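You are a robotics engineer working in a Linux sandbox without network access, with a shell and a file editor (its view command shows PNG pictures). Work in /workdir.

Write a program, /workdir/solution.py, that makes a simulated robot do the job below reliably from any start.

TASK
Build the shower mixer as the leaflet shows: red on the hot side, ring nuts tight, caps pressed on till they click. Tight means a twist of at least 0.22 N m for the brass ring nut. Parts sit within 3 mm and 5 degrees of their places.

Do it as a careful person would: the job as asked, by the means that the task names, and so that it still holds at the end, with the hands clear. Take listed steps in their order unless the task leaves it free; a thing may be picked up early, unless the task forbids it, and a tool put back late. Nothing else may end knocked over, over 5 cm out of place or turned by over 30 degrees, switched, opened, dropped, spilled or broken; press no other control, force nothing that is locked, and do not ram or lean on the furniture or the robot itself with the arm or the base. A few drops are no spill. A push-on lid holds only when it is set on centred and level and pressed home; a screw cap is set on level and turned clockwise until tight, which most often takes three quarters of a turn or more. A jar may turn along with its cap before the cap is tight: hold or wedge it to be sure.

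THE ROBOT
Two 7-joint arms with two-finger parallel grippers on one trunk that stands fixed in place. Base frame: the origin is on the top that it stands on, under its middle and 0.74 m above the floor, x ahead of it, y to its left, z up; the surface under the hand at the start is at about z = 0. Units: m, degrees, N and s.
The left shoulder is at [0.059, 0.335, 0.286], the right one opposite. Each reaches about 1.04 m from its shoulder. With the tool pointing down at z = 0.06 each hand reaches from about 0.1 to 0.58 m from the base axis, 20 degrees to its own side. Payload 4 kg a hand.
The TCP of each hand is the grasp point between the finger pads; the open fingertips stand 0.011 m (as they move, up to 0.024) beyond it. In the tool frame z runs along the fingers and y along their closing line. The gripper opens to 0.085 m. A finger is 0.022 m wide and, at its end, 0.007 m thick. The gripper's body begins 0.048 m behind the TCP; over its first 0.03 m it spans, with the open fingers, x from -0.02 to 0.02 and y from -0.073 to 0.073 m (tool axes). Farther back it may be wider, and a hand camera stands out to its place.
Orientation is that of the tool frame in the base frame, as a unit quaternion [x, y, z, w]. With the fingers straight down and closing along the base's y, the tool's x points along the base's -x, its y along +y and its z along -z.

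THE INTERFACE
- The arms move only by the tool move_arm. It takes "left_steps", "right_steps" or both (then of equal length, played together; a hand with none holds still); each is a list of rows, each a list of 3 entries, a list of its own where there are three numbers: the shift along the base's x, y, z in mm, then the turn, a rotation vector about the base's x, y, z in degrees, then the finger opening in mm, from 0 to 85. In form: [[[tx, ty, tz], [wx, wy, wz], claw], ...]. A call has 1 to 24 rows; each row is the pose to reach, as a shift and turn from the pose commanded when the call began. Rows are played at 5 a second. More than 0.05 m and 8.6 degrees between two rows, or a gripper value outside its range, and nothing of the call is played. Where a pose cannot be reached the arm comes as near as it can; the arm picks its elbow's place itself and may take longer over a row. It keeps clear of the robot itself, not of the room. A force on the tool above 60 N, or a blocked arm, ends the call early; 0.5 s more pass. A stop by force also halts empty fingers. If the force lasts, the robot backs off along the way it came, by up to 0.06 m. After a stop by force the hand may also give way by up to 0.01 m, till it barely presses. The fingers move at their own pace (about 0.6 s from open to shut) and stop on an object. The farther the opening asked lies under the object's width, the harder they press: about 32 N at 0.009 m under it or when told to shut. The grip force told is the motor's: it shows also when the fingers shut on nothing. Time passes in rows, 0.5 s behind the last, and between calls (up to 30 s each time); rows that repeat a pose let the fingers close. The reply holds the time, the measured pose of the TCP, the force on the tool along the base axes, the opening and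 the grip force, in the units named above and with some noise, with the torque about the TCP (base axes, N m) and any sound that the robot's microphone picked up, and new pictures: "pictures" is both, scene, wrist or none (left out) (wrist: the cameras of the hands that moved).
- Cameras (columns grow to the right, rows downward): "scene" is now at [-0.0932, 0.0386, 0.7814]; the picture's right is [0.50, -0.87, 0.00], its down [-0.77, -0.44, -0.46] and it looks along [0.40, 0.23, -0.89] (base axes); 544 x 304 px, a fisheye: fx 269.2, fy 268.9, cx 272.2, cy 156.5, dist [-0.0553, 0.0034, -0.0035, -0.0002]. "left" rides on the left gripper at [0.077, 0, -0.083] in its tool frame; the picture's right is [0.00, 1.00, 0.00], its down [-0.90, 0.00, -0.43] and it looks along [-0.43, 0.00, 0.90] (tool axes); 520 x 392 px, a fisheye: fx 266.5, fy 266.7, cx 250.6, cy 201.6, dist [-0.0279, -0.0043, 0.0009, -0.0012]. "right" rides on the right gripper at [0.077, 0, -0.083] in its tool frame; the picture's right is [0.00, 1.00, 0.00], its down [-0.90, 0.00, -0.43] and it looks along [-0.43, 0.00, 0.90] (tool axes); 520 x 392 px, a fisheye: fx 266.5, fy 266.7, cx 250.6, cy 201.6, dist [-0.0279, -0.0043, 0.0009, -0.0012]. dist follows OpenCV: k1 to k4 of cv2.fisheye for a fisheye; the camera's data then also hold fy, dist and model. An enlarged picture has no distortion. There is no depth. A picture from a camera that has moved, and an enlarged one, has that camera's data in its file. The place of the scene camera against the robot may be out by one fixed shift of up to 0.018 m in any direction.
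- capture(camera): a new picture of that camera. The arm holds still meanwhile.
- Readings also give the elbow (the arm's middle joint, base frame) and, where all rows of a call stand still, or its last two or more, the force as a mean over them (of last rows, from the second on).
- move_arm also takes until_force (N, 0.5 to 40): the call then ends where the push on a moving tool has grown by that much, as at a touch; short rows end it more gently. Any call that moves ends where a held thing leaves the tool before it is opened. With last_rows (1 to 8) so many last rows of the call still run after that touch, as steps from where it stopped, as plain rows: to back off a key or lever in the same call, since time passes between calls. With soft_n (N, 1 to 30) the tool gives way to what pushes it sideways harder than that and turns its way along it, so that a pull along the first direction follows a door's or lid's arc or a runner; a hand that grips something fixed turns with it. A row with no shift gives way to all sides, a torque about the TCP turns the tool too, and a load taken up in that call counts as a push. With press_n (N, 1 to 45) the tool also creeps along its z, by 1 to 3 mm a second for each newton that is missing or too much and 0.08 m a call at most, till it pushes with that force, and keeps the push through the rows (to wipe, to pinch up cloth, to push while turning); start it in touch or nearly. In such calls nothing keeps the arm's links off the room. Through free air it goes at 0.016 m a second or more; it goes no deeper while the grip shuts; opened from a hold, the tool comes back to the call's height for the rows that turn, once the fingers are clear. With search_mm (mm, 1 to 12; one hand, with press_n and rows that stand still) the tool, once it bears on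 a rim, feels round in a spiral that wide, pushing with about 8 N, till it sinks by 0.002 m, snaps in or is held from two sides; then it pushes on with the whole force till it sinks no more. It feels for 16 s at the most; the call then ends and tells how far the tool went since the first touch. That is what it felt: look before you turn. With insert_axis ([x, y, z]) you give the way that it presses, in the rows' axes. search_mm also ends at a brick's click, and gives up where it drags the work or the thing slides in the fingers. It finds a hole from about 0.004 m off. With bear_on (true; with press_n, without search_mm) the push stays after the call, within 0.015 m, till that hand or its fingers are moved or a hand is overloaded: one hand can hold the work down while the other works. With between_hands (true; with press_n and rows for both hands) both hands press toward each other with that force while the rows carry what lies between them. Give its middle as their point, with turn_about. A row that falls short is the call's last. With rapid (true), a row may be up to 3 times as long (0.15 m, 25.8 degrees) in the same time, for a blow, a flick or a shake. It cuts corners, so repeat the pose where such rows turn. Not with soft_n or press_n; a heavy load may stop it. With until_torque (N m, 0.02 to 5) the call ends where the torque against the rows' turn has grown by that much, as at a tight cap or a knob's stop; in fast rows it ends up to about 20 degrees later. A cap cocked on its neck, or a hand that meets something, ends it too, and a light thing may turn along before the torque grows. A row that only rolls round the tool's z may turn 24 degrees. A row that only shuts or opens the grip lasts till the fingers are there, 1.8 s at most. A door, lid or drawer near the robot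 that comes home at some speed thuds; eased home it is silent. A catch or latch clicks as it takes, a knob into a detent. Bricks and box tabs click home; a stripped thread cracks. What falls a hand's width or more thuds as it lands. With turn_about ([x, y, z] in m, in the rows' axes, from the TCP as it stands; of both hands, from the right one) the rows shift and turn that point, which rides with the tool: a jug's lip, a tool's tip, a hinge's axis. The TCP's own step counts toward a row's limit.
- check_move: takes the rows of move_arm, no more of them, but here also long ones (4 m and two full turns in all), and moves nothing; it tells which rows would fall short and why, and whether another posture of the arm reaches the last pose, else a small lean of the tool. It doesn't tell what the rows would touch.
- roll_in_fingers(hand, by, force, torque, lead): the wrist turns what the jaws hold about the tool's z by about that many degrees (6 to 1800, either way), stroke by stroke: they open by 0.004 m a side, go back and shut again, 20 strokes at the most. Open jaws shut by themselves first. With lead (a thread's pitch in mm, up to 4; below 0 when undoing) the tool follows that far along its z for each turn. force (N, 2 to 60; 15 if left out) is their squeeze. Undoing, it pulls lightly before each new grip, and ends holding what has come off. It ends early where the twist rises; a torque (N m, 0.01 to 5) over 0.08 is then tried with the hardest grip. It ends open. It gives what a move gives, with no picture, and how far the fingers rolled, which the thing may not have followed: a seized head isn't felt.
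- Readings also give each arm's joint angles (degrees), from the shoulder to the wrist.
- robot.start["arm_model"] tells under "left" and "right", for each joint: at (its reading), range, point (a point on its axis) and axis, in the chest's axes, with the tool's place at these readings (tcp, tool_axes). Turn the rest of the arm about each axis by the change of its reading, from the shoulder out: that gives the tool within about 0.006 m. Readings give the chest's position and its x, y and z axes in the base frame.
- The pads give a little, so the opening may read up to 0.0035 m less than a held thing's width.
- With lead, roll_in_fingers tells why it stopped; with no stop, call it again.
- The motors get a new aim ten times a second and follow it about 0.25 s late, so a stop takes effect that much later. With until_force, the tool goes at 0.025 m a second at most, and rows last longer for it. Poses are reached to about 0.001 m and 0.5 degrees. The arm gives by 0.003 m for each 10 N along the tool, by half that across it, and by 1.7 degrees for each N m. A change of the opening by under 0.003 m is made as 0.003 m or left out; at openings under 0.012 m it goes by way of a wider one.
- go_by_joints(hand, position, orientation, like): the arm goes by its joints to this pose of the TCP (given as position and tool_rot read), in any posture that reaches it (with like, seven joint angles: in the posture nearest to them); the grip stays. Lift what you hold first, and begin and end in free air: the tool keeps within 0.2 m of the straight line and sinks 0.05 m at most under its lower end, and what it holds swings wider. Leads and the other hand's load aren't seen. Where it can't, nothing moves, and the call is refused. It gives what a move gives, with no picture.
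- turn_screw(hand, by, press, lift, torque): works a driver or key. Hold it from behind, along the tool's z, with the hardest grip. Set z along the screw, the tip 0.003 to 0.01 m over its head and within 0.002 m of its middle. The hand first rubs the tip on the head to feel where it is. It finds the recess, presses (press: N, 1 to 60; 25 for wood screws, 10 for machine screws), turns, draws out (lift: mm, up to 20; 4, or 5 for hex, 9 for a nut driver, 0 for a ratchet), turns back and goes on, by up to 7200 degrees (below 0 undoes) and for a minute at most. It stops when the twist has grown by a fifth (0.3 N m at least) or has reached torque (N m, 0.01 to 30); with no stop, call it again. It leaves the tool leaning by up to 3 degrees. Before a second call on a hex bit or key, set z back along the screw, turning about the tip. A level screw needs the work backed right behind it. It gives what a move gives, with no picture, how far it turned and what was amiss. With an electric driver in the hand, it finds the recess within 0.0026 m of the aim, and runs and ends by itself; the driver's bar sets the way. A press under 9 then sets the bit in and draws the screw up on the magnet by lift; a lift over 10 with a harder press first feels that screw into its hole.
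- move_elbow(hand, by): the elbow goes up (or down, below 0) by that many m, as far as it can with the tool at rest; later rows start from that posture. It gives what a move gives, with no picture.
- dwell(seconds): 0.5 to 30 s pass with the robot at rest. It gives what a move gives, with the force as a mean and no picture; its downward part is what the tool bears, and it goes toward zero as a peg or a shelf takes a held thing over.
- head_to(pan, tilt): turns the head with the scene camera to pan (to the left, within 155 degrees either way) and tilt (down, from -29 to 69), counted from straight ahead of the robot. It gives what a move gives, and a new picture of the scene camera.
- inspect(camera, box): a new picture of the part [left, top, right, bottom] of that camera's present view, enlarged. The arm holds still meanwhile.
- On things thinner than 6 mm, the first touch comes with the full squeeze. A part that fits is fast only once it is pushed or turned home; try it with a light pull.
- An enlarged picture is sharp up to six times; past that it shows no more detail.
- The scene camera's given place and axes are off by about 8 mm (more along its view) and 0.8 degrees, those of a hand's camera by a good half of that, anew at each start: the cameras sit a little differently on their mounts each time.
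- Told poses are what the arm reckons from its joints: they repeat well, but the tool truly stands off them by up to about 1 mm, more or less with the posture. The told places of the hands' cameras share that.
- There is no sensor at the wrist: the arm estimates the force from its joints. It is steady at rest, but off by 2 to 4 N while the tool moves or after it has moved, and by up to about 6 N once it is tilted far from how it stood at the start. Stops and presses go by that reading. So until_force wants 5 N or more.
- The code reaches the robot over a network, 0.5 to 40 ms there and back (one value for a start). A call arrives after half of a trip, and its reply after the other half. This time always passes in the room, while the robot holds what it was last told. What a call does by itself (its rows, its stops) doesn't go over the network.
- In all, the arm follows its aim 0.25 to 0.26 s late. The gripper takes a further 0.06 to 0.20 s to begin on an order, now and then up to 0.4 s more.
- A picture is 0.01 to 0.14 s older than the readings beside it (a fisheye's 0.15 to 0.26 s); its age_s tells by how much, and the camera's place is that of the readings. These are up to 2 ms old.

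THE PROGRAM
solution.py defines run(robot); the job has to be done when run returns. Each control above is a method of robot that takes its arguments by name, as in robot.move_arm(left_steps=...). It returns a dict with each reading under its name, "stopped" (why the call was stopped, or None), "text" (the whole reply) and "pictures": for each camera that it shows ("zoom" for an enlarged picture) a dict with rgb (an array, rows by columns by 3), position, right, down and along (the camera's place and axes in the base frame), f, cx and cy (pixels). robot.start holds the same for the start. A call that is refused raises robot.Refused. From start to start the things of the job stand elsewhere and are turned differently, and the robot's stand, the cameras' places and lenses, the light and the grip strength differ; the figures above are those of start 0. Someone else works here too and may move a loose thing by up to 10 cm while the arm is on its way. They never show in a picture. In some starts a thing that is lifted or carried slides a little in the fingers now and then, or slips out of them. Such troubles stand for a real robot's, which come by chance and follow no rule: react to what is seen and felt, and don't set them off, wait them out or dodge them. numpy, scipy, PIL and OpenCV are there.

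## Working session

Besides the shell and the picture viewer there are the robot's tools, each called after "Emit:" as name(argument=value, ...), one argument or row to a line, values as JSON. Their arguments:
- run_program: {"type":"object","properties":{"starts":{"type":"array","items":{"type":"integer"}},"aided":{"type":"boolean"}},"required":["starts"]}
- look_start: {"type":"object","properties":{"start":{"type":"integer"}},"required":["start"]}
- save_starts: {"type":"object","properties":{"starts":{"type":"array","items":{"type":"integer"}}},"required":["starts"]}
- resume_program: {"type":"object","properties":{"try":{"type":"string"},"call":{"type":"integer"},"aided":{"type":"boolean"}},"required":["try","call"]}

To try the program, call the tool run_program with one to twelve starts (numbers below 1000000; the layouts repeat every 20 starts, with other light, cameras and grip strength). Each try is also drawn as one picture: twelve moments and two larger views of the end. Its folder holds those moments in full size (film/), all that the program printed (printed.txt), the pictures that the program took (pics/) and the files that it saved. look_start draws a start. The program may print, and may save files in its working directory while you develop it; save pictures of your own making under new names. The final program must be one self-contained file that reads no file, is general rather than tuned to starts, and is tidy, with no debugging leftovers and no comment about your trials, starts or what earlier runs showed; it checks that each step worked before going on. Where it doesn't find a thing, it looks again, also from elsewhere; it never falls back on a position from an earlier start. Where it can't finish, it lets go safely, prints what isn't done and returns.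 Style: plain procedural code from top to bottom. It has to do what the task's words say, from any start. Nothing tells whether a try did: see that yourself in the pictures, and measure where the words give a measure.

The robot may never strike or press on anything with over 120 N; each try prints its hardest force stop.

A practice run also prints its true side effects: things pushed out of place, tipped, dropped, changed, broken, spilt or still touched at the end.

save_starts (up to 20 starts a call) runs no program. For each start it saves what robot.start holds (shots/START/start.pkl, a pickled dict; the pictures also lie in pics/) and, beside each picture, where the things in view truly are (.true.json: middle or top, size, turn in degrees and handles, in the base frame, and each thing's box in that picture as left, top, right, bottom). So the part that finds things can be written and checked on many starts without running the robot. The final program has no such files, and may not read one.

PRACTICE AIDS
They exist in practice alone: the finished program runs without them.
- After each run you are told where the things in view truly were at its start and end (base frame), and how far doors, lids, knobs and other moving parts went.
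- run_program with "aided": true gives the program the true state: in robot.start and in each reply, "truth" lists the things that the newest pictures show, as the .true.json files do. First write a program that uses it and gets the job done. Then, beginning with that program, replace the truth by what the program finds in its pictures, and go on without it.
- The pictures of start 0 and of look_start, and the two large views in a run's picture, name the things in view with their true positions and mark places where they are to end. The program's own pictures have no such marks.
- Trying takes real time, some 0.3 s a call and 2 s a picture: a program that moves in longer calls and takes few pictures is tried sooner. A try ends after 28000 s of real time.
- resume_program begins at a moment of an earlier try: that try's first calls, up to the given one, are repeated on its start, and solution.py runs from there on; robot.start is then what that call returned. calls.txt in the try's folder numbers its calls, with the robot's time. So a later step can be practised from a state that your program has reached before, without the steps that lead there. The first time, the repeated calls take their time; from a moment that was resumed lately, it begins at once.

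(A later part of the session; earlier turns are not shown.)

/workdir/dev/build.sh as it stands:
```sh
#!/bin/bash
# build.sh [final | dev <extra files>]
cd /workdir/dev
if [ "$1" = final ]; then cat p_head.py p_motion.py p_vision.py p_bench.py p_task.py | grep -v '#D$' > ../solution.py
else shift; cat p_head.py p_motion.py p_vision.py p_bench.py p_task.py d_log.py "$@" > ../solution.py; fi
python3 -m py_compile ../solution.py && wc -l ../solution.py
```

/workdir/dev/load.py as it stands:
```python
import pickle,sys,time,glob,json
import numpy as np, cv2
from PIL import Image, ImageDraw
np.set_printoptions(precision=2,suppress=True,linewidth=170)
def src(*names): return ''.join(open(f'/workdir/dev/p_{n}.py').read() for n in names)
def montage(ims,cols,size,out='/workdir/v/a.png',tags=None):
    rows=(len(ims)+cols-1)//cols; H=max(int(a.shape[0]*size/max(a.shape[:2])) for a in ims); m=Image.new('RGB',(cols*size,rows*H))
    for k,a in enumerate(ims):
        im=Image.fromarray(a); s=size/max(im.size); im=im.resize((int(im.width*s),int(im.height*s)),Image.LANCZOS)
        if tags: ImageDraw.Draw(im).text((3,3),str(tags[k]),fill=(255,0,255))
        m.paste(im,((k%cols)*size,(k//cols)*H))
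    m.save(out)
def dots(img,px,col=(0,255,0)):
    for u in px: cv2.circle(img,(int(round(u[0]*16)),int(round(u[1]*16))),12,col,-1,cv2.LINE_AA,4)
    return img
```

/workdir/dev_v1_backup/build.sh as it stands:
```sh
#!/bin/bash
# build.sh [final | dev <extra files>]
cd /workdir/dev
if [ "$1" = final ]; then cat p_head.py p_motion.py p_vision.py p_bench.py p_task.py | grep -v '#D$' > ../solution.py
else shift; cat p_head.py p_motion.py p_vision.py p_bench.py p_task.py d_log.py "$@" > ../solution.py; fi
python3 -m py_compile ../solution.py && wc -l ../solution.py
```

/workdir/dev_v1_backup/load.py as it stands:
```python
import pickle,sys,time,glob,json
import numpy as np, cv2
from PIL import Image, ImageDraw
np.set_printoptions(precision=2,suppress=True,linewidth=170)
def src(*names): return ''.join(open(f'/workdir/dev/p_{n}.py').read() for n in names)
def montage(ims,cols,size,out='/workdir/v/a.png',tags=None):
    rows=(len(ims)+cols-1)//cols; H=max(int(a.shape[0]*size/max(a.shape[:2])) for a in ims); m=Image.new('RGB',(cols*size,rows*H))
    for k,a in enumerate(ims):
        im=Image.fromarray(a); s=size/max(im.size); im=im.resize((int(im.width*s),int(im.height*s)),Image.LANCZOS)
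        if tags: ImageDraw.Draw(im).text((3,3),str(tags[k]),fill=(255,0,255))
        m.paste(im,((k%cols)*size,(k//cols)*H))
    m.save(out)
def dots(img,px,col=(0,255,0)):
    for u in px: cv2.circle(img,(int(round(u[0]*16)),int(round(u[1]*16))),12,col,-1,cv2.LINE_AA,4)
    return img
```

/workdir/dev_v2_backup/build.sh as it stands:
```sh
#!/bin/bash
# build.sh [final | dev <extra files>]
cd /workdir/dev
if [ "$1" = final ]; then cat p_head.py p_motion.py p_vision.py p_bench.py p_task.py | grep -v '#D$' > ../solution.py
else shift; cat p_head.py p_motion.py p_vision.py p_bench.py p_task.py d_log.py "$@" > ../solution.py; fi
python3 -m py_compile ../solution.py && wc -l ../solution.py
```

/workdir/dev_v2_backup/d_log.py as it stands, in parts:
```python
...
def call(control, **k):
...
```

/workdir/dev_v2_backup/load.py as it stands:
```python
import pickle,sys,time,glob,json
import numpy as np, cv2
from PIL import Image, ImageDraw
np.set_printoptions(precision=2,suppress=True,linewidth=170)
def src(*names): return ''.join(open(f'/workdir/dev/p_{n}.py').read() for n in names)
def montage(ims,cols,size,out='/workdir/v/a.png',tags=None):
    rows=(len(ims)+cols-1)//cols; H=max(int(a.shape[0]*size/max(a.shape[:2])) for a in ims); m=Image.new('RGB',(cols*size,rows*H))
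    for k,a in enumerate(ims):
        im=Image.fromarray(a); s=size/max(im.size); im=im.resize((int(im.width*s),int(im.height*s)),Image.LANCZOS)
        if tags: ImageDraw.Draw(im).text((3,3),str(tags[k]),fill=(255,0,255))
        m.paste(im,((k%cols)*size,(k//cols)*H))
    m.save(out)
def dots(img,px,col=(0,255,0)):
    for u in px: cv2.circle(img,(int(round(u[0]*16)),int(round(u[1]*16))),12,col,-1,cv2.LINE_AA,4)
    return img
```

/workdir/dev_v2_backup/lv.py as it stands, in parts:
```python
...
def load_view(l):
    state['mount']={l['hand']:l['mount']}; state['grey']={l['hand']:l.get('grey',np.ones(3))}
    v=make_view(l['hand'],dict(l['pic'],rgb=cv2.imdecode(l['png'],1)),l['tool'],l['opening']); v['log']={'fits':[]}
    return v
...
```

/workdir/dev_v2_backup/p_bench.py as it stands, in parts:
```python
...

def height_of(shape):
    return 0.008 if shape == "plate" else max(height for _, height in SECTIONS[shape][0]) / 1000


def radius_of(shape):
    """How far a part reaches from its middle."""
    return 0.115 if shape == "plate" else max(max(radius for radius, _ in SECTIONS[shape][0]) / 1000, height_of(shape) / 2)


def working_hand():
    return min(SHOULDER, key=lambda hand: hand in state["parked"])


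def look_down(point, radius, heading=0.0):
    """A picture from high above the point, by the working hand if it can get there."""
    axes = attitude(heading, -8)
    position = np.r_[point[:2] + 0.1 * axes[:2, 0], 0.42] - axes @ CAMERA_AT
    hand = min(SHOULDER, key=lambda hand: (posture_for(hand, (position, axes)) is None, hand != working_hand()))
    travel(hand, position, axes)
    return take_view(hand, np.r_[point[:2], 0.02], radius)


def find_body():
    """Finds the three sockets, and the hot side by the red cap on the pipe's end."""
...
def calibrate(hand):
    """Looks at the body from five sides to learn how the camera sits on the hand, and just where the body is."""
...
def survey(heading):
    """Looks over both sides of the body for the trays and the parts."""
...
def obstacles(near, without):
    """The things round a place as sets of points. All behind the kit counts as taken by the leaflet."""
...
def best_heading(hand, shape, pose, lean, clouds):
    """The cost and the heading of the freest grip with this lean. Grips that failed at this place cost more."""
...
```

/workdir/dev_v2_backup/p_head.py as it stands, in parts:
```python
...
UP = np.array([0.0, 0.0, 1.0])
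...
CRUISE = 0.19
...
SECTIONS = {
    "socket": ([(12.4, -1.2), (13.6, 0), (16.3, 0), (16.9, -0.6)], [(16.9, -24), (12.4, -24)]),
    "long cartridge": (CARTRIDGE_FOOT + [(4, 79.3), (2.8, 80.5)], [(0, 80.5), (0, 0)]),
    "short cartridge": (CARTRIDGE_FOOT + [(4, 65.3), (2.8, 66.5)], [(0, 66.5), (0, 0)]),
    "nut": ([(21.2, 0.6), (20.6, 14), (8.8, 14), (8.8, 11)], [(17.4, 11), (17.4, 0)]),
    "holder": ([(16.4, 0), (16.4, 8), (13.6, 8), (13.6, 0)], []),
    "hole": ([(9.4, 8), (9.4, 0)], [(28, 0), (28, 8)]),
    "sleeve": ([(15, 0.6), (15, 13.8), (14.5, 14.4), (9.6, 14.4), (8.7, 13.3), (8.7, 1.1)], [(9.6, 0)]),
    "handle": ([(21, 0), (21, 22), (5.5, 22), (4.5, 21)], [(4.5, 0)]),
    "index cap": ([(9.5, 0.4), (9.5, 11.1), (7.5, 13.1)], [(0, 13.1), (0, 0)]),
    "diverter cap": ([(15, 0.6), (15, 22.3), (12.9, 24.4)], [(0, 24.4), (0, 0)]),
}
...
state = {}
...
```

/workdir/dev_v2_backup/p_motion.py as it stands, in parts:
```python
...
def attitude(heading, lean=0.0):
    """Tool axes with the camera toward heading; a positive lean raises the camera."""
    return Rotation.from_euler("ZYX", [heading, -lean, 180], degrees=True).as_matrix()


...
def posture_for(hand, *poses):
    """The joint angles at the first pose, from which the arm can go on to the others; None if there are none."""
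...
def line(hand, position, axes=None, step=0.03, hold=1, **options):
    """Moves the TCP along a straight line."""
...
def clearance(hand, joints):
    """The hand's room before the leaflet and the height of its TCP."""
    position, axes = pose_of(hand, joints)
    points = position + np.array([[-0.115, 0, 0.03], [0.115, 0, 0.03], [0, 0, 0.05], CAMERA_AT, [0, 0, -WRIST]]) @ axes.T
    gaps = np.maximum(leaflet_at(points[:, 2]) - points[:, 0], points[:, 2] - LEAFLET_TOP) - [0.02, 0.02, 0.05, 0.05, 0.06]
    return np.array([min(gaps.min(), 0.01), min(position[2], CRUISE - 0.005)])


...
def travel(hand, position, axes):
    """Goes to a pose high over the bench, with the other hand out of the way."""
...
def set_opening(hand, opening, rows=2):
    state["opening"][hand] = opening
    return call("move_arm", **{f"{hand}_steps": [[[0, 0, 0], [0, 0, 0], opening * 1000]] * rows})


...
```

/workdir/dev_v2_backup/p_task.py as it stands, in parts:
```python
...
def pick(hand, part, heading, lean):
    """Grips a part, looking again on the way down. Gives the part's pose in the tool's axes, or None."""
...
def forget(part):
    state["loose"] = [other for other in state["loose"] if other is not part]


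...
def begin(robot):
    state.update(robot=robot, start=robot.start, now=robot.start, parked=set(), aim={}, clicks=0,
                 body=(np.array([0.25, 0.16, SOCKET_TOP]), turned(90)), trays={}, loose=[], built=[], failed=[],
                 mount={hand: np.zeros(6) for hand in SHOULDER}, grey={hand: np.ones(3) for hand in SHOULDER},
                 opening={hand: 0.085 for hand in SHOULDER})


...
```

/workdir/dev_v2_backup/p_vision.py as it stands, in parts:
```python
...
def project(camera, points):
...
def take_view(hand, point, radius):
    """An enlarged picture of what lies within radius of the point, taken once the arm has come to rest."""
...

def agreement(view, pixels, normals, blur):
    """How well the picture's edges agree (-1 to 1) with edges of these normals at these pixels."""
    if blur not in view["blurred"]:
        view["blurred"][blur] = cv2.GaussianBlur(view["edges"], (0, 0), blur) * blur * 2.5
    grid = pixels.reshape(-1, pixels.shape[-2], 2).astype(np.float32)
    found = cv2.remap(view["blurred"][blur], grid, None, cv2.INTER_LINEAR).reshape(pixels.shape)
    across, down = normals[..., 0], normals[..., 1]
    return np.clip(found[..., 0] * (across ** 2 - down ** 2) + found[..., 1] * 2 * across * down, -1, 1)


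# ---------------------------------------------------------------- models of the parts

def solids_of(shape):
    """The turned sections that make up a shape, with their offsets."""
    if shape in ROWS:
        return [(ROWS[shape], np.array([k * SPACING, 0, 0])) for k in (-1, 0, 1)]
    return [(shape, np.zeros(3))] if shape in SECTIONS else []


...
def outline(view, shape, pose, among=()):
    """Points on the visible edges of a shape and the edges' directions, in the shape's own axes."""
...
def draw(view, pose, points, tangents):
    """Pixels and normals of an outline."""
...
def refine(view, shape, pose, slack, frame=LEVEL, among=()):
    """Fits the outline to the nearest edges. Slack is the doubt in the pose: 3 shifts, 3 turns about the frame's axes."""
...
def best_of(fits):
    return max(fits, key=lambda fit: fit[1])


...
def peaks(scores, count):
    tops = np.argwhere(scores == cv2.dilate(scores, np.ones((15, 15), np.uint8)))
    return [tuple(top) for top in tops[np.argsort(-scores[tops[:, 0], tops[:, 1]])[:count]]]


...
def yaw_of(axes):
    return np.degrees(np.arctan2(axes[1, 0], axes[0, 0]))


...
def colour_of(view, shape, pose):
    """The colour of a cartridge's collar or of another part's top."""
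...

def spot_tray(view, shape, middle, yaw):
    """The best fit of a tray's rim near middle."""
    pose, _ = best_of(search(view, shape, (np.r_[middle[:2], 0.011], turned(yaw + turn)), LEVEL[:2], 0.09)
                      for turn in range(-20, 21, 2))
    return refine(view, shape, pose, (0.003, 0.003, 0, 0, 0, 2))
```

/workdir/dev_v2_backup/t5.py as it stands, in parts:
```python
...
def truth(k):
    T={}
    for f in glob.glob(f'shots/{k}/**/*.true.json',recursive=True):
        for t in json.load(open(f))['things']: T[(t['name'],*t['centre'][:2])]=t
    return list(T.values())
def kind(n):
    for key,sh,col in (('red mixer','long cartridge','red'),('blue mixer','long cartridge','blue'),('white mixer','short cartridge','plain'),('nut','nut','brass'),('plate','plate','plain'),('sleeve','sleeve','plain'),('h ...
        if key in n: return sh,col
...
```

View /workdir/v/a.png

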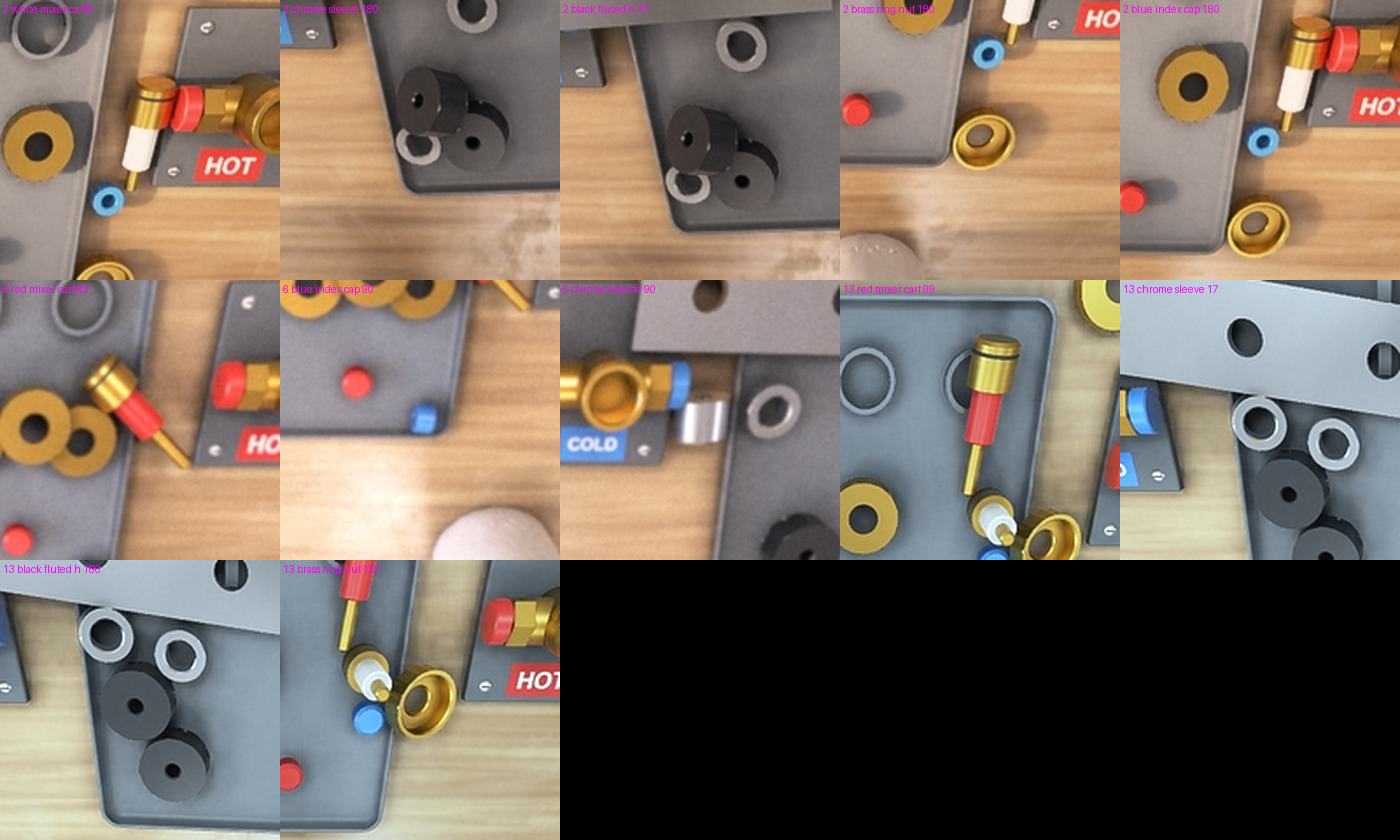

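```bash
cd /workdir/dev
python3 - <<'E'
h=open('p_head.py').read()
h=h.replace('''    "nut": ([(21.2, 0.6), (20.6, 14), (8.8, 14), (8.8, 11)], [(17.4, 11), (17.4, 0)]),''','''    "nut": ([(21.2, 0.6), (20.6, 14), (8.8, 14), (8.8, 11), (17.4, 11), (17.4, 0)], []),''')
h=h.replace('''"handle": ([(21, 0), (21, 22), (5.5, 22), (4.5, 21)], [(4.5, 0)]),''','''"handle": ([(21, 0), (21, 22), (5.5, 22), (4.5, 21), (4.5, 1), (5.5, 0)], []),''')
h=h.replace('''"index cap": ([(9.5, 0.4), (9.5, 11.1), (7.5, 13.1)], [(0, 13.1), (0, 0)]),''','''"index cap": ([(4.5, 0.2), (9.5, 0.4), (9.5, 11.1), (7.5, 13.1)], [(0, 13.1), (0, 8), (4.5, 8)]),''')
h=h.replace('''"diverter cap": ([(15, 0.6), (15, 22.3), (12.9, 24.4)], [(0, 24.4), (0, 0)]),''','''"diverter cap": ([(4.5, 0.2), (15, 0.6), (15, 22.3), (12.9, 24.4)], [(0, 24.4), (0, 16), (4.5, 16)]),''')
h=h.replace('''"sleeve": ([(15, 0.6), (15, 13.8), (14.5, 14.4), (9.6, 14.4), (8.7, 13.3), (8.7, 1.1)], [(9.6, 0)]),''','''"sleeve": ([(15, 0.6), (15, 13.8), (14.5, 14.4), (9.6, 14.4), (8.7, 13.3), (8.7, 1.1), (9.6, 0)], []),''')
open('p_head.py','w').write(h)

v=open('p_vision.py').read()
old=v[v.index('def agreement('):v.index('# ---------------------------------------------------------------- models of the parts')]
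v=v.replace(old,'''def blurred(view, blur):
    if blur not in view["blurred"]:
        view["blurred"][blur] = cv2.GaussianBlur(view["edges"], (0, 0), blur) * blur * 2.5
    return view["blurred"][blur]


def doubled(normals):
    """Directions in the form that an edge map holds them."""
    across, down = normals[..., 0], normals[..., 1]
    return np.stack([across ** 2 - down ** 2, 2 * across * down], -1)


def agreement(view, pixels, normals, blur):
    """How well the picture's edges agree (-1 to 1) with edges of these normals at these pixels."""
    grid = pixels.reshape(-1, pixels.shape[-2], 2).astype(np.float32)
    found = cv2.remap(blurred(view, blur), grid, None, cv2.INTER_LINEAR).reshape(pixels.shape)
    return np.clip(np.einsum("...k,...k", found, doubled(normals)), -1, 1)


''')
v=v.replace('''def solids_of(shape):''','''def height_of(shape):
    return 0.008 if shape == "plate" else max(height for _, height in SECTIONS[shape][0]) / 1000


def radius_of(shape):
    """How far a part reaches from its middle."""
    return 0.115 if shape == "plate" else max(max(radius for radius, _ in SECTIONS[shape][0]) / 1000, height_of(shape) / 2)


def middle_of(shape, pose):
    return pose[0] + height_of(shape) / 2 * pose[1][:, 2]


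def tilt_of(axes):
    return np.degrees(np.arccos(np.clip(axes[2, 2], -1, 1)))


def upended(shape, pose):
    """The pose of a part in the same place with its ends exchanged."""
    return pose[0] + height_of(shape) * pose[1][:, 2], pose[1] * [-1, 1, -1]


def solids_of(shape):''')
v=v.replace('''    return np.degrees(np.arctan2(axes[1, 0], axes[0, 0]))''','''    return np.degrees(np.arctan2(-axes[0, 1], axes[1, 1]))''')
v=v.replace('''def spot_tray(''','''def ways_to_lie(shape):
    """Attitudes in which a fallen part may have come to rest."""
    ways = []
    for tilt in (0, 12, 24) if shape == "plate" else range(0, 181, 18):
        count = int(1600 * radius_of(shape) * (1 if shape == "plate" else np.sin(np.radians(tilt)))) + 1
        ways += [Rotation.from_euler("ZY", [360 * k / count, tilt], degrees=True).as_matrix() for k in range(count)]
    return ways


def spot_fallen(view, shape, middle):
    """The fits of a part at the places in an enlarged picture that look most like it, whichever way it lies."""
    edges = np.clip(blurred(view, 2.5)[::2, ::2], -1, 1)
    ways, sight_line = ways_to_lie(shape), middle - view["origin"]
    best, guess = np.zeros(edges.shape[:2]), np.zeros((*edges.shape[:2], 2))
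    for index, axes in enumerate(ways):
        pose = (middle - height_of(shape) / 2 * axes[:, 2], axes)
        pixels, normals = draw(view, pose, *outline(view, shape, pose))
        for share in (1.03, 0.91, 0.8) if len(pixels) > 20 else ():
            offsets = np.round((pixels - project(view, middle)) / share / 2).astype(int)
            reach = np.abs(offsets).max()
            stamp = np.zeros((2 * reach + 1, 2 * reach + 1, 2), np.float32)
            np.add.at(stamp, tuple(reach + offsets.T[::-1]), doubled(normals) / len(pixels))
            scores = sum(cv2.filter2D(edges[..., k], -1, stamp[..., k], borderType=cv2.BORDER_CONSTANT) for k in (0, 1))
            guess[scores > best] = index, share
            best = np.maximum(best, scores)
    fits = []
    for top in peaks(best, 12):
        ray = view["axes"] @ np.r_[(2 * np.array(top[::-1]) - view["middle"]) / view["focal"], 1]
        swing = Rotation.align_vectors([ray], [sight_line])[0].as_matrix()
        axes = swing @ ways[int(guess[top][0])]
        foot = view["origin"] + guess[top][1] * swing @ sight_line - height_of(shape) / 2 * axes[:, 2]
        fits.append(fit_fallen(view, shape, (foot, axes)))
    return sorted(fits, key=lambda fit: -fit[1])


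def fit_fallen(view, shape, pose, among=()):
    """Fits a part that may lie at any tilt and either way up."""
    frame = Rotation.align_vectors([pose[0] - view["origin"]], [UP])[0].as_matrix()
    fits = [(pose, 0), (upended(shape, pose), 0)]
    for depth, turn in ((0.03, 15), (0.01, 6)):
        fits = [refine(view, shape, pose, (0.004, 0.004, depth, turn, turn, turn), frame, among) for pose, _ in fits]
    return best_of(fits)


def spot_tray(''')
open('p_vision.py','w').write(v)
b=open('p_bench.py').read()
old=b[b.index('def height_of('):b.index('def working_hand(')]
b=b.replace(old,'')
open('p_bench.py','w').write(b)
E
cat > t9.py <<'E'
import sys; sys.path.insert(0,'/workdir/dev')
from lv import *
from t5 import kind
def note(*a): pass
ims=[];tags=[]
for s in (2,6,13):
    V=pickle.load(open(f'/workdir/runs/024_start{s}/log.pkl','rb'))['views'][-3:]
    vs=[load_view(l) for l in V]; seen=set()
    for t in pickle.load(open(f'/workdir/runs/024_start{s}/truth.pkl','rb')):
        key=(t['name'],round(t['centre'][0],2),round(t['centre'][1],2))
        if (t.get('tilt') or 0)>8 and key not in seen and kind(t['name']):
            seen.add(key); c=np.array(t['centre']); shape,col=kind(t['name'])
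            k=min(range(3),key=lambda k:np.linalg.norm(V[k]['point'][:2]-c[:2])); v=vs[k]
            t0=time.time(); fits=spot_fallen(v,shape,np.r_[V[k]['point'][:2],0.012]); dt=time.time()-t0
            print(s,t['name'][:16],c*1000,t['tilt'],f'{dt:.0f}s')
            for p,sc in fits[:4]: print('     ',(middle_of(shape,p)-c)*1000,round(tilt_of(p[1])),round(sc,2),colour_of(v,shape,p))
E
cd .. && python3 dev/t9.py
```

```text
2 white mixer cart [290. 252.  10.] 98 12s
      [-48.42 -28.19 104.45] 150 0.9 brass
      [  25.05 -130.89   76.25] 165 0.9 brass
      [ -85.57 -291.41   17.65] 148 0.88 plain
      [   5.76 -326.57   33.23] 149 0.85 plain
2 chrome cover pla [335. -35.  42.] 17 14sTraceback (most recent call last):
  File "/workdir/dev/t9.py", line 16, in <module>
    for p,sc in fits[:4]: print('     ',(middle_of(shape,p)-c)*1000,round(tilt_of(p[1])),round(sc,2),colour_of(v,shape,p))
                                                                                                     ~~~~~~~~~^^^^^^^^^^^
  File "<string>", line 576, in colour_of
KeyError: 'plate'
```

```bash
cd /workdir && cat > dev/e15.py <<'E'

def truth_now():
    return call('capture', camera='left')['truth'] + call('capture', camera='scene')['truth']
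def experiment(robot):
    begin(robot); find_body(); calibrate('left'); survey(0)
    rng = np.random.default_rng(int(abs(robot.start['pictures']['left']['f']) * 1e4))
    body = state['body'][0]; used = []
    for part in sorted(state['loose'], key=lambda p: ('cartridge' not in p['shape'], p['shape'] != 'plate')):
        shape = part['shape']
        here = obstacles(part['pose'][0], part)
        cost, lean, heading = min((c + 0.4 * l, l, h) for l in range(0, 46, 5) for c, h in [best_heading('left', shape, part['pose'], l, here)])
        if not np.isfinite(cost) or pick('left', part, heading, lean) is None:
            print('skip', shape); continue
        forget(part)
        for _ in range(200):
            p = np.r_[body[:2] + [rng.uniform(-0.14, 0.06), rng.uniform(-0.3, 0.33)], CRUISE]
            a = attitude(rng.uniform(-180, 180), 0 if shape == 'plate' else rng.uniform(0, 50))
            if shape == 'plate': p[:2] = body[:2] + [rng.uniform(-0.03, 0), rng.uniform(-0.14, -0.03)]; a = attitude(-90 + rng.uniform(-10, 10))
            others = [q['pose'][0] for q in state['loose']] + used
            if posture_for('left', (p, a)) is not None and clearance('left', posture_for('left', (p, a)))[0] > 0 and (shape == 'plate' or min(np.hypot(*(p - q)[:2]) for q in others) > 0.06): break
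        used.append(p); travel('left', p, a)
        if shape != 'plate': line('left', p - [0, 0, 0.06 * (abs(p[0] - body[0]) > 0.09)])
        set_opening('left', 0.08)
    D = []
    for x in (-0.13, 0.05):
        for y in (-0.36, -0.18, 0, 0.18, 0.36):
            m = np.r_[body[:2] + [x, y], 0.012]
            v = look_down(m, 0.13); v['log']['kind'] = 'patch'
            T = v['log']['truth'] = call('capture', camera=v['hand'])['truth']
            for t in T:
                c = np.array(t['centre'])
                if np.abs(c - m)[:2].max() < 0.09 and max(t['size']) < 0.09:
                    w = take_view(v['hand'], c, 0.06); w['log']['kind'] = 'close'; w['log']['truth'] = t
                    D.append((t['name'][:10], t.get('tilt')))
    print(D)
E
dev/build.sh dev e15.py
```

```text
1308 ../solution.py
```

Emit:
run_program(
  starts=[2,6,13,14],
  aided=true,
)

```text
start 2: the program ran to its end; ended at 502 s after 275 calls; force stops 0; side effects: mixer sleeve1 on the floor; mixer nut1 was dropped, not set down; mixer diverter was dropped, not set down; mixer hot was dropped, not set down; mixer cold was dropped, not set down; mixer nut2 was dropped, not set down; picture: runs/027_start2/film.png
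truly, at the start (base frame, m): red mixer cartridge middle [0.35, 0.38, 0.044], turned -90.0 degrees; white mixer cartridge middle [0.405, 0.355, 0.033], turned 18.0 degrees; blue mixer cartridge middle [0.35, 0.44, 0.044], turned -90.0 degrees; chrome cover plate middle [0.35, -0.149, 0.015], turned -87.0 degrees; chrome sleeve middle [0.275, -0.082, 0.011], turned -87.0 degrees; black fluted handle middle [0.207, -0.08, 0.015], turned -87.0 degrees; chrome sleeve middle [0.278, -0.152, 0.011], turned -87.0 degrees; black fluted handle middle [0.211, -0.16, 0.015], turned -87.0 degrees; brass ring nut middle [0.278, 0.447, 0.011], turned -90.0 degrees; brass ring nut middle [0.278, 0.38, 0.011], turned -90.0 degrees; brass ring nut middle [0.278, 0.312, 0.011], turned -90.0 degrees; red index cap middle [0.212, 0.345, 0.011], turned -90.0 degrees; blue index cap middle [0.212, 0.415, 0.011], turned -90.0 degrees; chrome diverter cap middle [0.244, -0.234, 0.016], turned -87.0 degrees; teal beach shorts middle [0.534, 0.54, 0.034], its own corners (two of the hem, then the upper outer ends) [[0.488, 0.551, 0.001], [0.497, 0.422, 0.001], [0.602, 0.422, 0.006], [0.627, 0.571, 0.002]], the middle of its top edge [0.554, 0.465, 0.001], 18% lying open; shower mixer leaflet middle [0.553, 0.14, 0.133], turned -89.0 degrees
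truly, at the end (base frame, m): red mixer cartridge middle [0.268, -0.061, 0.016], turned 160.0 degrees; white mixer cartridge middle [0.359, 0.265, 0.01], turned 84.0 degrees; blue mixer cartridge middle [0.303, 0.465, 0.016], turned -162.0 degrees; chrome cover plate middle [0.237, 0.075, 0.015], turned -100.0 degrees; chrome sleeve middle [0.262, 0.346, 0.019], turned 24.0 degrees; black fluted handle middle [0.336, -0.082, 0.015], turned -152.0 degrees; chrome sleeve middle [-1.859, 1.434, -0.725], turned 153.0 degrees; black fluted handle middle [0.26, -0.182, 0.015], turned -94.0 degrees; brass ring nut middle [0.277, 0.448, 0.011], turned -89.0 degrees; brass ring nut middle [0.435, 0.205, 0.007], turned -157.0 degrees; brass ring nut middle [0.181, 0.26, 0.007], turned -145.0 degrees; red index cap middle [0.345, -0.152, 0.011], turned 128.0 degrees; blue index cap middle [0.189, 0.084, 0.01], turned -36.0 degrees; chrome diverter cap middle [0.201, -0.064, 0.019], turned -7.0 degrees; teal beach shorts middle [0.534, 0.54, 0.034], its own corners (two of the hem, then the upper outer ends) [[0.488, 0.551, 0.001], [0.497, 0.422, 0.001], [0.602, 0.422, 0.006], [0.627, 0.571, 0.002]], the middle of its top edge [0.554, 0.465, 0.001], 18% lying open; cartridge tray middle [0.28, 0.382, 0.006], turned -90.0 degrees
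skip handle
skip nut
[('black flut', 0), ('red mixer ', 102), ('chrome div', 90), ('blue index', 90), ('chrome sle', 90), ('brass ring', 180), ('red index ', 0), ('black flut', 0), ('brass ring', 180), ('white mixe', 98), ('blue mixer', 90), ('brass ring', 0)]

start 6: the program ran to its end; ended at 469 s after 245 calls; force stops 0; side effects: mixer diverter was dropped, not set down; mixer nut2 was dropped, not set down; mixer hot was dropped, not set down; mixer cover was dropped, not set down; mixer cold was dropped, not set down; mixer nut1 was dropped, not set down; picture: runs/027_start6/film.png
truly, at the start (base frame, m): red mixer cartridge middle [0.35, 0.48, 0.044], turned -90.0 degrees; white mixer cartridge middle [0.408, 0.384, 0.033], turned -105.0 degrees; blue mixer cartridge middle [0.35, 0.54, 0.044], turned -90.0 degrees; chrome cover plate middle [0.353, -0.061, 0.015], turned -84.0 degrees; chrome sleeve middle [0.286, 0.024, 0.011], turned 112.0 degrees; black fluted handle middle [0.207, 0.0, 0.015], turned -84.0 degrees; chrome sleeve middle [0.281, -0.068, 0.011], turned -84.0 degrees; black fluted handle middle [0.214, -0.079, 0.015], turned -84.0 degrees; brass ring nut middle [0.278, 0.547, 0.011], turned -90.0 degrees; brass ring nut middle [0.278, 0.48, 0.011], turned -90.0 degrees; brass ring nut middle [0.278, 0.412, 0.011], turned -90.0 degrees; red index cap middle [0.212, 0.445, 0.011], turned -90.0 degrees; blue index cap middle [0.212, 0.515, 0.011], turned -90.0 degrees; chrome diverter cap middle [0.251, -0.151, 0.016], turned -84.0 degrees; shower mixer leaflet middle [0.547, 0.232, 0.133], turned -88.0 degrees; teal beach shorts middle [0.534, 0.64, 0.034], its own corners (two of the hem, then the upper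 outer ends) [[0.489, 0.651, 0.001], [0.497, 0.522, 0.001], [0.602, 0.522, 0.006], [0.627, 0.671, 0.002]], the middle of its top edge [0.554, 0.565, 0.001], 18% lying open
truly, at the end (base frame, m): 
skip diverter cap
skip nut
[]

start 13: the program ran to its end; ended at 450 s after 230 calls; force stops 0; side effects: mixer cover was dropped, not set down; mixer diverter was dropped, not set down; mixer hot was dropped, not set down; mixer cold was dropped, not set down; picture: runs/027_start13/film.png
truly, at the start (base frame, m): red mixer cartridge middle [0.404, 0.401, 0.04], turned 133.0 degrees; white mixer cartridge middle [0.284, 0.306, 0.037], turned -41.0 degrees; blue mixer cartridge middle [0.35, 0.44, 0.044], turned -90.0 degrees; chrome cover plate middle [0.36, -0.171, 0.015], turned -93.0 degrees; chrome sleeve middle [0.291, -0.098, 0.011], turned -93.0 degrees; black fluted handle middle [0.223, -0.09, 0.015], turned -93.0 degrees; chrome sleeve middle [0.288, -0.168, 0.011], turned -93.0 degrees; black fluted handle middle [0.22, -0.17, 0.015], turned -93.0 degrees; brass ring nut middle [0.278, 0.447, 0.011], turned -90.0 degrees; brass ring nut middle [0.278, 0.38, 0.011], turned -90.0 degrees; brass ring nut middle [0.396, 0.25, 0.007], turned -90.0 degrees; red index cap middle [0.212, 0.345, 0.011], turned -90.0 degrees; blue index cap middle [0.212, 0.415, 0.011], turned -90.0 degrees; chrome diverter cap middle [0.247, -0.247, 0.016], turned -93.0 degrees; teal beach shorts middle [0.534, 0.54, 0.034], its own corners (two of the hem, then the upper outer ends) [[0.488, 0.551, 0.001], [0.497, 0.422, 0.001], [0.602, 0.422, 0.006], [0.627, 0.571, 0.002]], the middle of its top edge [0.554, 0.465, 0.001], 18% lying open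; shower mixer leaflet middle [0.552, 0.138, 0.133], turned -91.0 degrees
truly, at the end (base frame, m): 
skip nut
skip nut
skip nut
skip index cap
[]

start 14: the program ran to its end; ended at 458 s after 255 calls; force stops 0; side effects: mixer diverter was dropped, not set down; mixer nut2 was dropped, not set down; mixer cover was dropped, not set down; mixer hot was dropped, not set down; picture: runs/027_start14/film.png
truly, at the start (base frame, m): red mixer cartridge middle [0.331, 0.411, 0.044], turned -73.0 degrees; white mixer cartridge middle [0.346, 0.37, 0.037], turned -163.0 degrees; blue mixer cartridge middle [0.352, 0.457, 0.044], turned -86.0 degrees; chrome cover plate middle [0.35, -0.17, 0.015], turned -90.0 degrees; chrome sleeve middle [0.278, -0.1, 0.011], turned -90.0 degrees; black fluted handle middle [0.21, -0.095, 0.015], turned -90.0 degrees; chrome sleeve middle [0.278, -0.17, 0.011], turned -90.0 degrees; black fluted handle middle [0.21, -0.175, 0.015], turned -90.0 degrees; brass ring nut middle [0.28, 0.46, 0.011], turned -86.0 degrees; brass ring nut middle [0.284, 0.392, 0.011], turned -86.0 degrees; brass ring nut middle [0.289, 0.325, 0.011], turned -86.0 degrees; red index cap middle [0.221, 0.353, 0.011], turned -86.0 degrees; blue index cap middle [0.216, 0.423, 0.011], turned -86.0 degrees; chrome diverter cap middle [0.24, -0.25, 0.016], turned -90.0 degrees; shower mixer leaflet middle [0.527, 0.096, 0.133], turned -90.0 degrees; teal beach shorts middle [0.534, 0.54, 0.034], its own corners (two of the hem, then the upper outer ends) [[0.488, 0.551, 0.001], [0.497, 0.422, 0.001], [0.602, 0.422, 0.006], [0.627, 0.571, 0.002]], the middle of its top edge [0.554, 0.465, 0.001], 18% lying open
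truly, at the end (base frame, m): red mixer cartridge middle [0.411, 0.294, 0.014], turned 13.0 degrees; white mixer cartridge middle [0.293, -0.035, 0.019], turned -166.0 degrees; blue mixer cartridge middle [0.206, 0.221, 0.009], turned 58.0 degrees; chrome cover plate middle [0.244, -0.007, 0.017], turned -90.0 degrees; chrome sleeve middle [0.278, -0.1, 0.011], turned -90.0 degrees; black fluted handle middle [0.193, -0.098, 0.015], turned -100.0 degrees; chrome sleeve middle [0.372, 0.056, 0.015], turned 113.0 degrees; black fluted handle middle [0.337, -0.085, 0.015], turned 178.0 degrees; brass ring nut middle [0.164, 0.038, 0.007], turned 54.0 degrees; brass ring nut middle [0.284, 0.393, 0.011], turned -86.0 degrees; brass ring nut middle [0.172, 0.219, 0.007], turned 84.0 degrees; red index cap middle [0.392, 0.226, 0.007], turned -131.0 degrees; blue index cap middle [0.343, -0.147, 0.011], turned 80.0 degrees; chrome diverter cap middle [0.196, 0.023, 0.012], turned 19.0 degrees; teal beach shorts middle [0.534, 0.54, 0.034], its own corners (two of the hem, then the upper outer ends) [[0.488, 0.551, 0.001], [0.497, 0.422, 0.001], [0.602, 0.422, 0.006], [0.627, 0.571, 0.002]], the middle of its top edge [0.554, 0.465, 0.001], 18% lying open; cartridge tray middle [0.286, 0.394, 0.006], turned -85.0 degrees
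skip sleeve
skip handle
skip nut
[('black flut', 0), ('chrome div', 180), ('brass ring', 0), ('blue mixer', 98), ('brass ring', 0), ('white mixe', 77), ('chrome sle', 0), ('black flut', 0), ('blue index', 0), ('chrome sle', 90), ('red mixer ', 87), ('red index ', 0), ('brass ring', 0)]
```

```bash
cd /workdir && for s in 6 13; do grep -nE "REFUSED|>> " runs/027_start$s/log.txt | cut -c1-260 | tail -5; tail -8 runs/027_start$s/log.txt | cut -c1-220; done
```

```text
131:122 move l t255.6 p[351.7 45.5 190.2] hd-116.9 ln42.7 rl-0.1 F[-1.6 0.4 1.1] T[-0.07 -0.1 -0.03] w80.6 g0.0 j[14 28 0 112 -48 62 135] e0.66  >> heard: thud
166:157 move l t325.3 p[279.2 292.4 189.8] hd-16.2 ln6.3 rl-0.1 F[-1.7 1.4 -1.7] T[-0.17 -0.07 -0.02] w80.6 g0.0 j[8 -7 0 138 -1 43 9] e0.70  >> heard: thud
173:164 move l t333.4 p[279.1 547.7 50.8] hd82.5 ln0.2 rl0.0 F[-0.7 0.3 1.5] T[-0.04 0.07 -0.06] w53.6 g0.6 j[-44 28 2 132 -2 20 -35] e0.66 {'until_force': 7} >> stopped in row 3 (left hand): TOUCH
199:190 move l t398.5 p[197.6 195.0 129.9] hd-122.2 ln30.7 rl0.2 F[-1.5 0.4 -0.2] T[-0.13 -0.05 0.12] w80.3 g0.0 j[0 16 0 144 -38 44 156] e0.69  >> heard: thud
214:205 move l t431.7 p[344.0 -51.6 189.8] hd-18.0 ln3.3 rl-0.1 F[-0.5 2.5 -1.4] T[-0.27 0.12 -0.06] w80.3 g0.0 j[54 27 0 94 2 56 -38] e0.66  >> heard: thud
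232 view 43
234 go_b l t461.6 p[370.9 221.4 348.7] hd-0.0 ln-7.7 rl-0.3 F[-1.1 0.1 -1.0] T[0.03 -0.15 0.01] w80.3 g0.0 j[17 8 0 91 -2 89 -16] e0.70  
236 view 44
238 go_b l t464.8 p[370.3 401.3 348.9] hd0.0 ln-7.8 rl0.0 F[-0.7 -0.3 -0.8] T[0.07 -0.06 -0.12] w80.3 g0.0 j[-8 7 5 92 1 89 12] e0.70  
240 view 45
242 go_b l t468.0 p[370.7 580.2 348.0] hd-0.1 ln-7.8 rl-0.0 F[-1.0 -0.1 -2.5] T[0.06 -0.06 -0.04] w80.3 g0.1 j[-34 16 2 80 4 90 36] e0.69  
244 view 46
# cpu 18.92
145:136 move l t292.3 p[183.2 -36.7 130.4] hd14.7 ln36.5 rl-0.3 F[-0.1 1.8 0.6] T[-0.24 -0.05 -0.08] w80.5 g0.0 j[99 34 2 111 39 57 -140] e0.64  >> heard: thud
159:150 move l t313.6 p[279.5 191.3 189.7] hd-16.5 ln6.0 rl-0.1 F[-0.6 -0.8 -0.1] T[0.16 -0.29 0.12] w80.5 g0.1 j[41 -1 7 133 3 43 -20] e0.71  >> heard: thud
169:160 move l t343.0 p[278.6 448.2 50.1] hd-97.6 ln4.9 rl0.2 F[-0.2 -0.8 -0.3] T[-0.01 -0.29 0.23] w53.2 g0.1 j[-35 26 -2 139 -9 18 139] e0.66 {'until_force': 7} >> stopped in row 3 (left hand): TOUCH
177:168 move l t352.2 p[279.2 380.9 34.9] hd-127.6 ln10.1 rl-0.1 F[0.6 -1.0 1.4] T[0.03 -0.11 0.02] w53.2 g0.1 j[-26 31 -7 139 -5 19 152] e0.65 {'until_force': 7} >> stopped in row 6 (left hand): TOUCH
194:185 move l t388.6 p[333.2 122.4 190.3] hd44.8 ln22.0 rl-0.1 F[-0.1 0.5 0.5] T[-0.18 0.08 -0.13] w80.8 g0.1 j[56 16 0 117 27 55 -118] e0.69  >> heard: thud
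219 view 42
221 go_b r t439.1 p[276.3 -227.5 216.3] hd-7.7 ln-0.2 rl0.2 F[3.1 -1.5 0.5] T[0.18 0.57 -0.13] w85.1 g0.0 j[28 -2 3 128 0 55 -32] e0.71  
222 go_b r t442.9 p[319.0 -604.7 346.5] hd-19.8 ln-0.2 rl-0.0 F[1.3 -1.9 -1.1] T[0.13 0.36 -0.02] w85.1 g0.1 j[-44 9 4 89 0 82 28] e0.70  
223 go_b l t445.9 p[371.2 299.2 348.9] hd0.0 ln-8.1 rl0.0 F[0.1 -0.6 0.0] T[-0.07 0.08 0.1] w80.8 g0.0 j[4 6 -1 93 -1 89 -5] e0.70  
225 view 43
227 go_b l t449.3 p[371.2 480.0 348.2] hd0.1 ln-7.7 rl0.0 F[-0.1 -1.3 -0.2] T[0.21 -0.31 0.09] w80.8 g0.0 j[-22 10 1 88 3 89 23] e0.70  
229 view 44
# cpu 18.38
```

```bash
cd /workdir && python3 dev/lv.py 027_start6 37:47 027_start13 36:38 -r; python3 - <<'E'
import pickle
for s in (2,6,13,14):
    V=pickle.load(open(f'/workdir/runs/027_start{s}/log.pkl','rb'))['views']
    print(s,[(k,len(l['truth'])) for k,l in enumerate(V) if l.get('kind')=='patch'])
E
```

```text
2 [(37, 16), (39, 16), (42, 16), (44, 16), (47, 15), (48, 16), (50, 16), (52, 16), (54, 16), (56, 16)]
6 [(37, 0), (38, 0), (39, 0), (40, 0), (41, 0), (42, 0), (43, 0), (44, 0), (45, 0), (46, 0)]
13 [(35, 0), (36, 0), (37, 0), (38, 0), (39, 0), (40, 0), (41, 0), (42, 0), (43, 0), (44, 0)]
14 [(34, 16), (35, 16), (38, 16), (40, 16), (43, 15), (44, 16), (45, 16), (50, 16), (52, 16), (55, 16)]
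```

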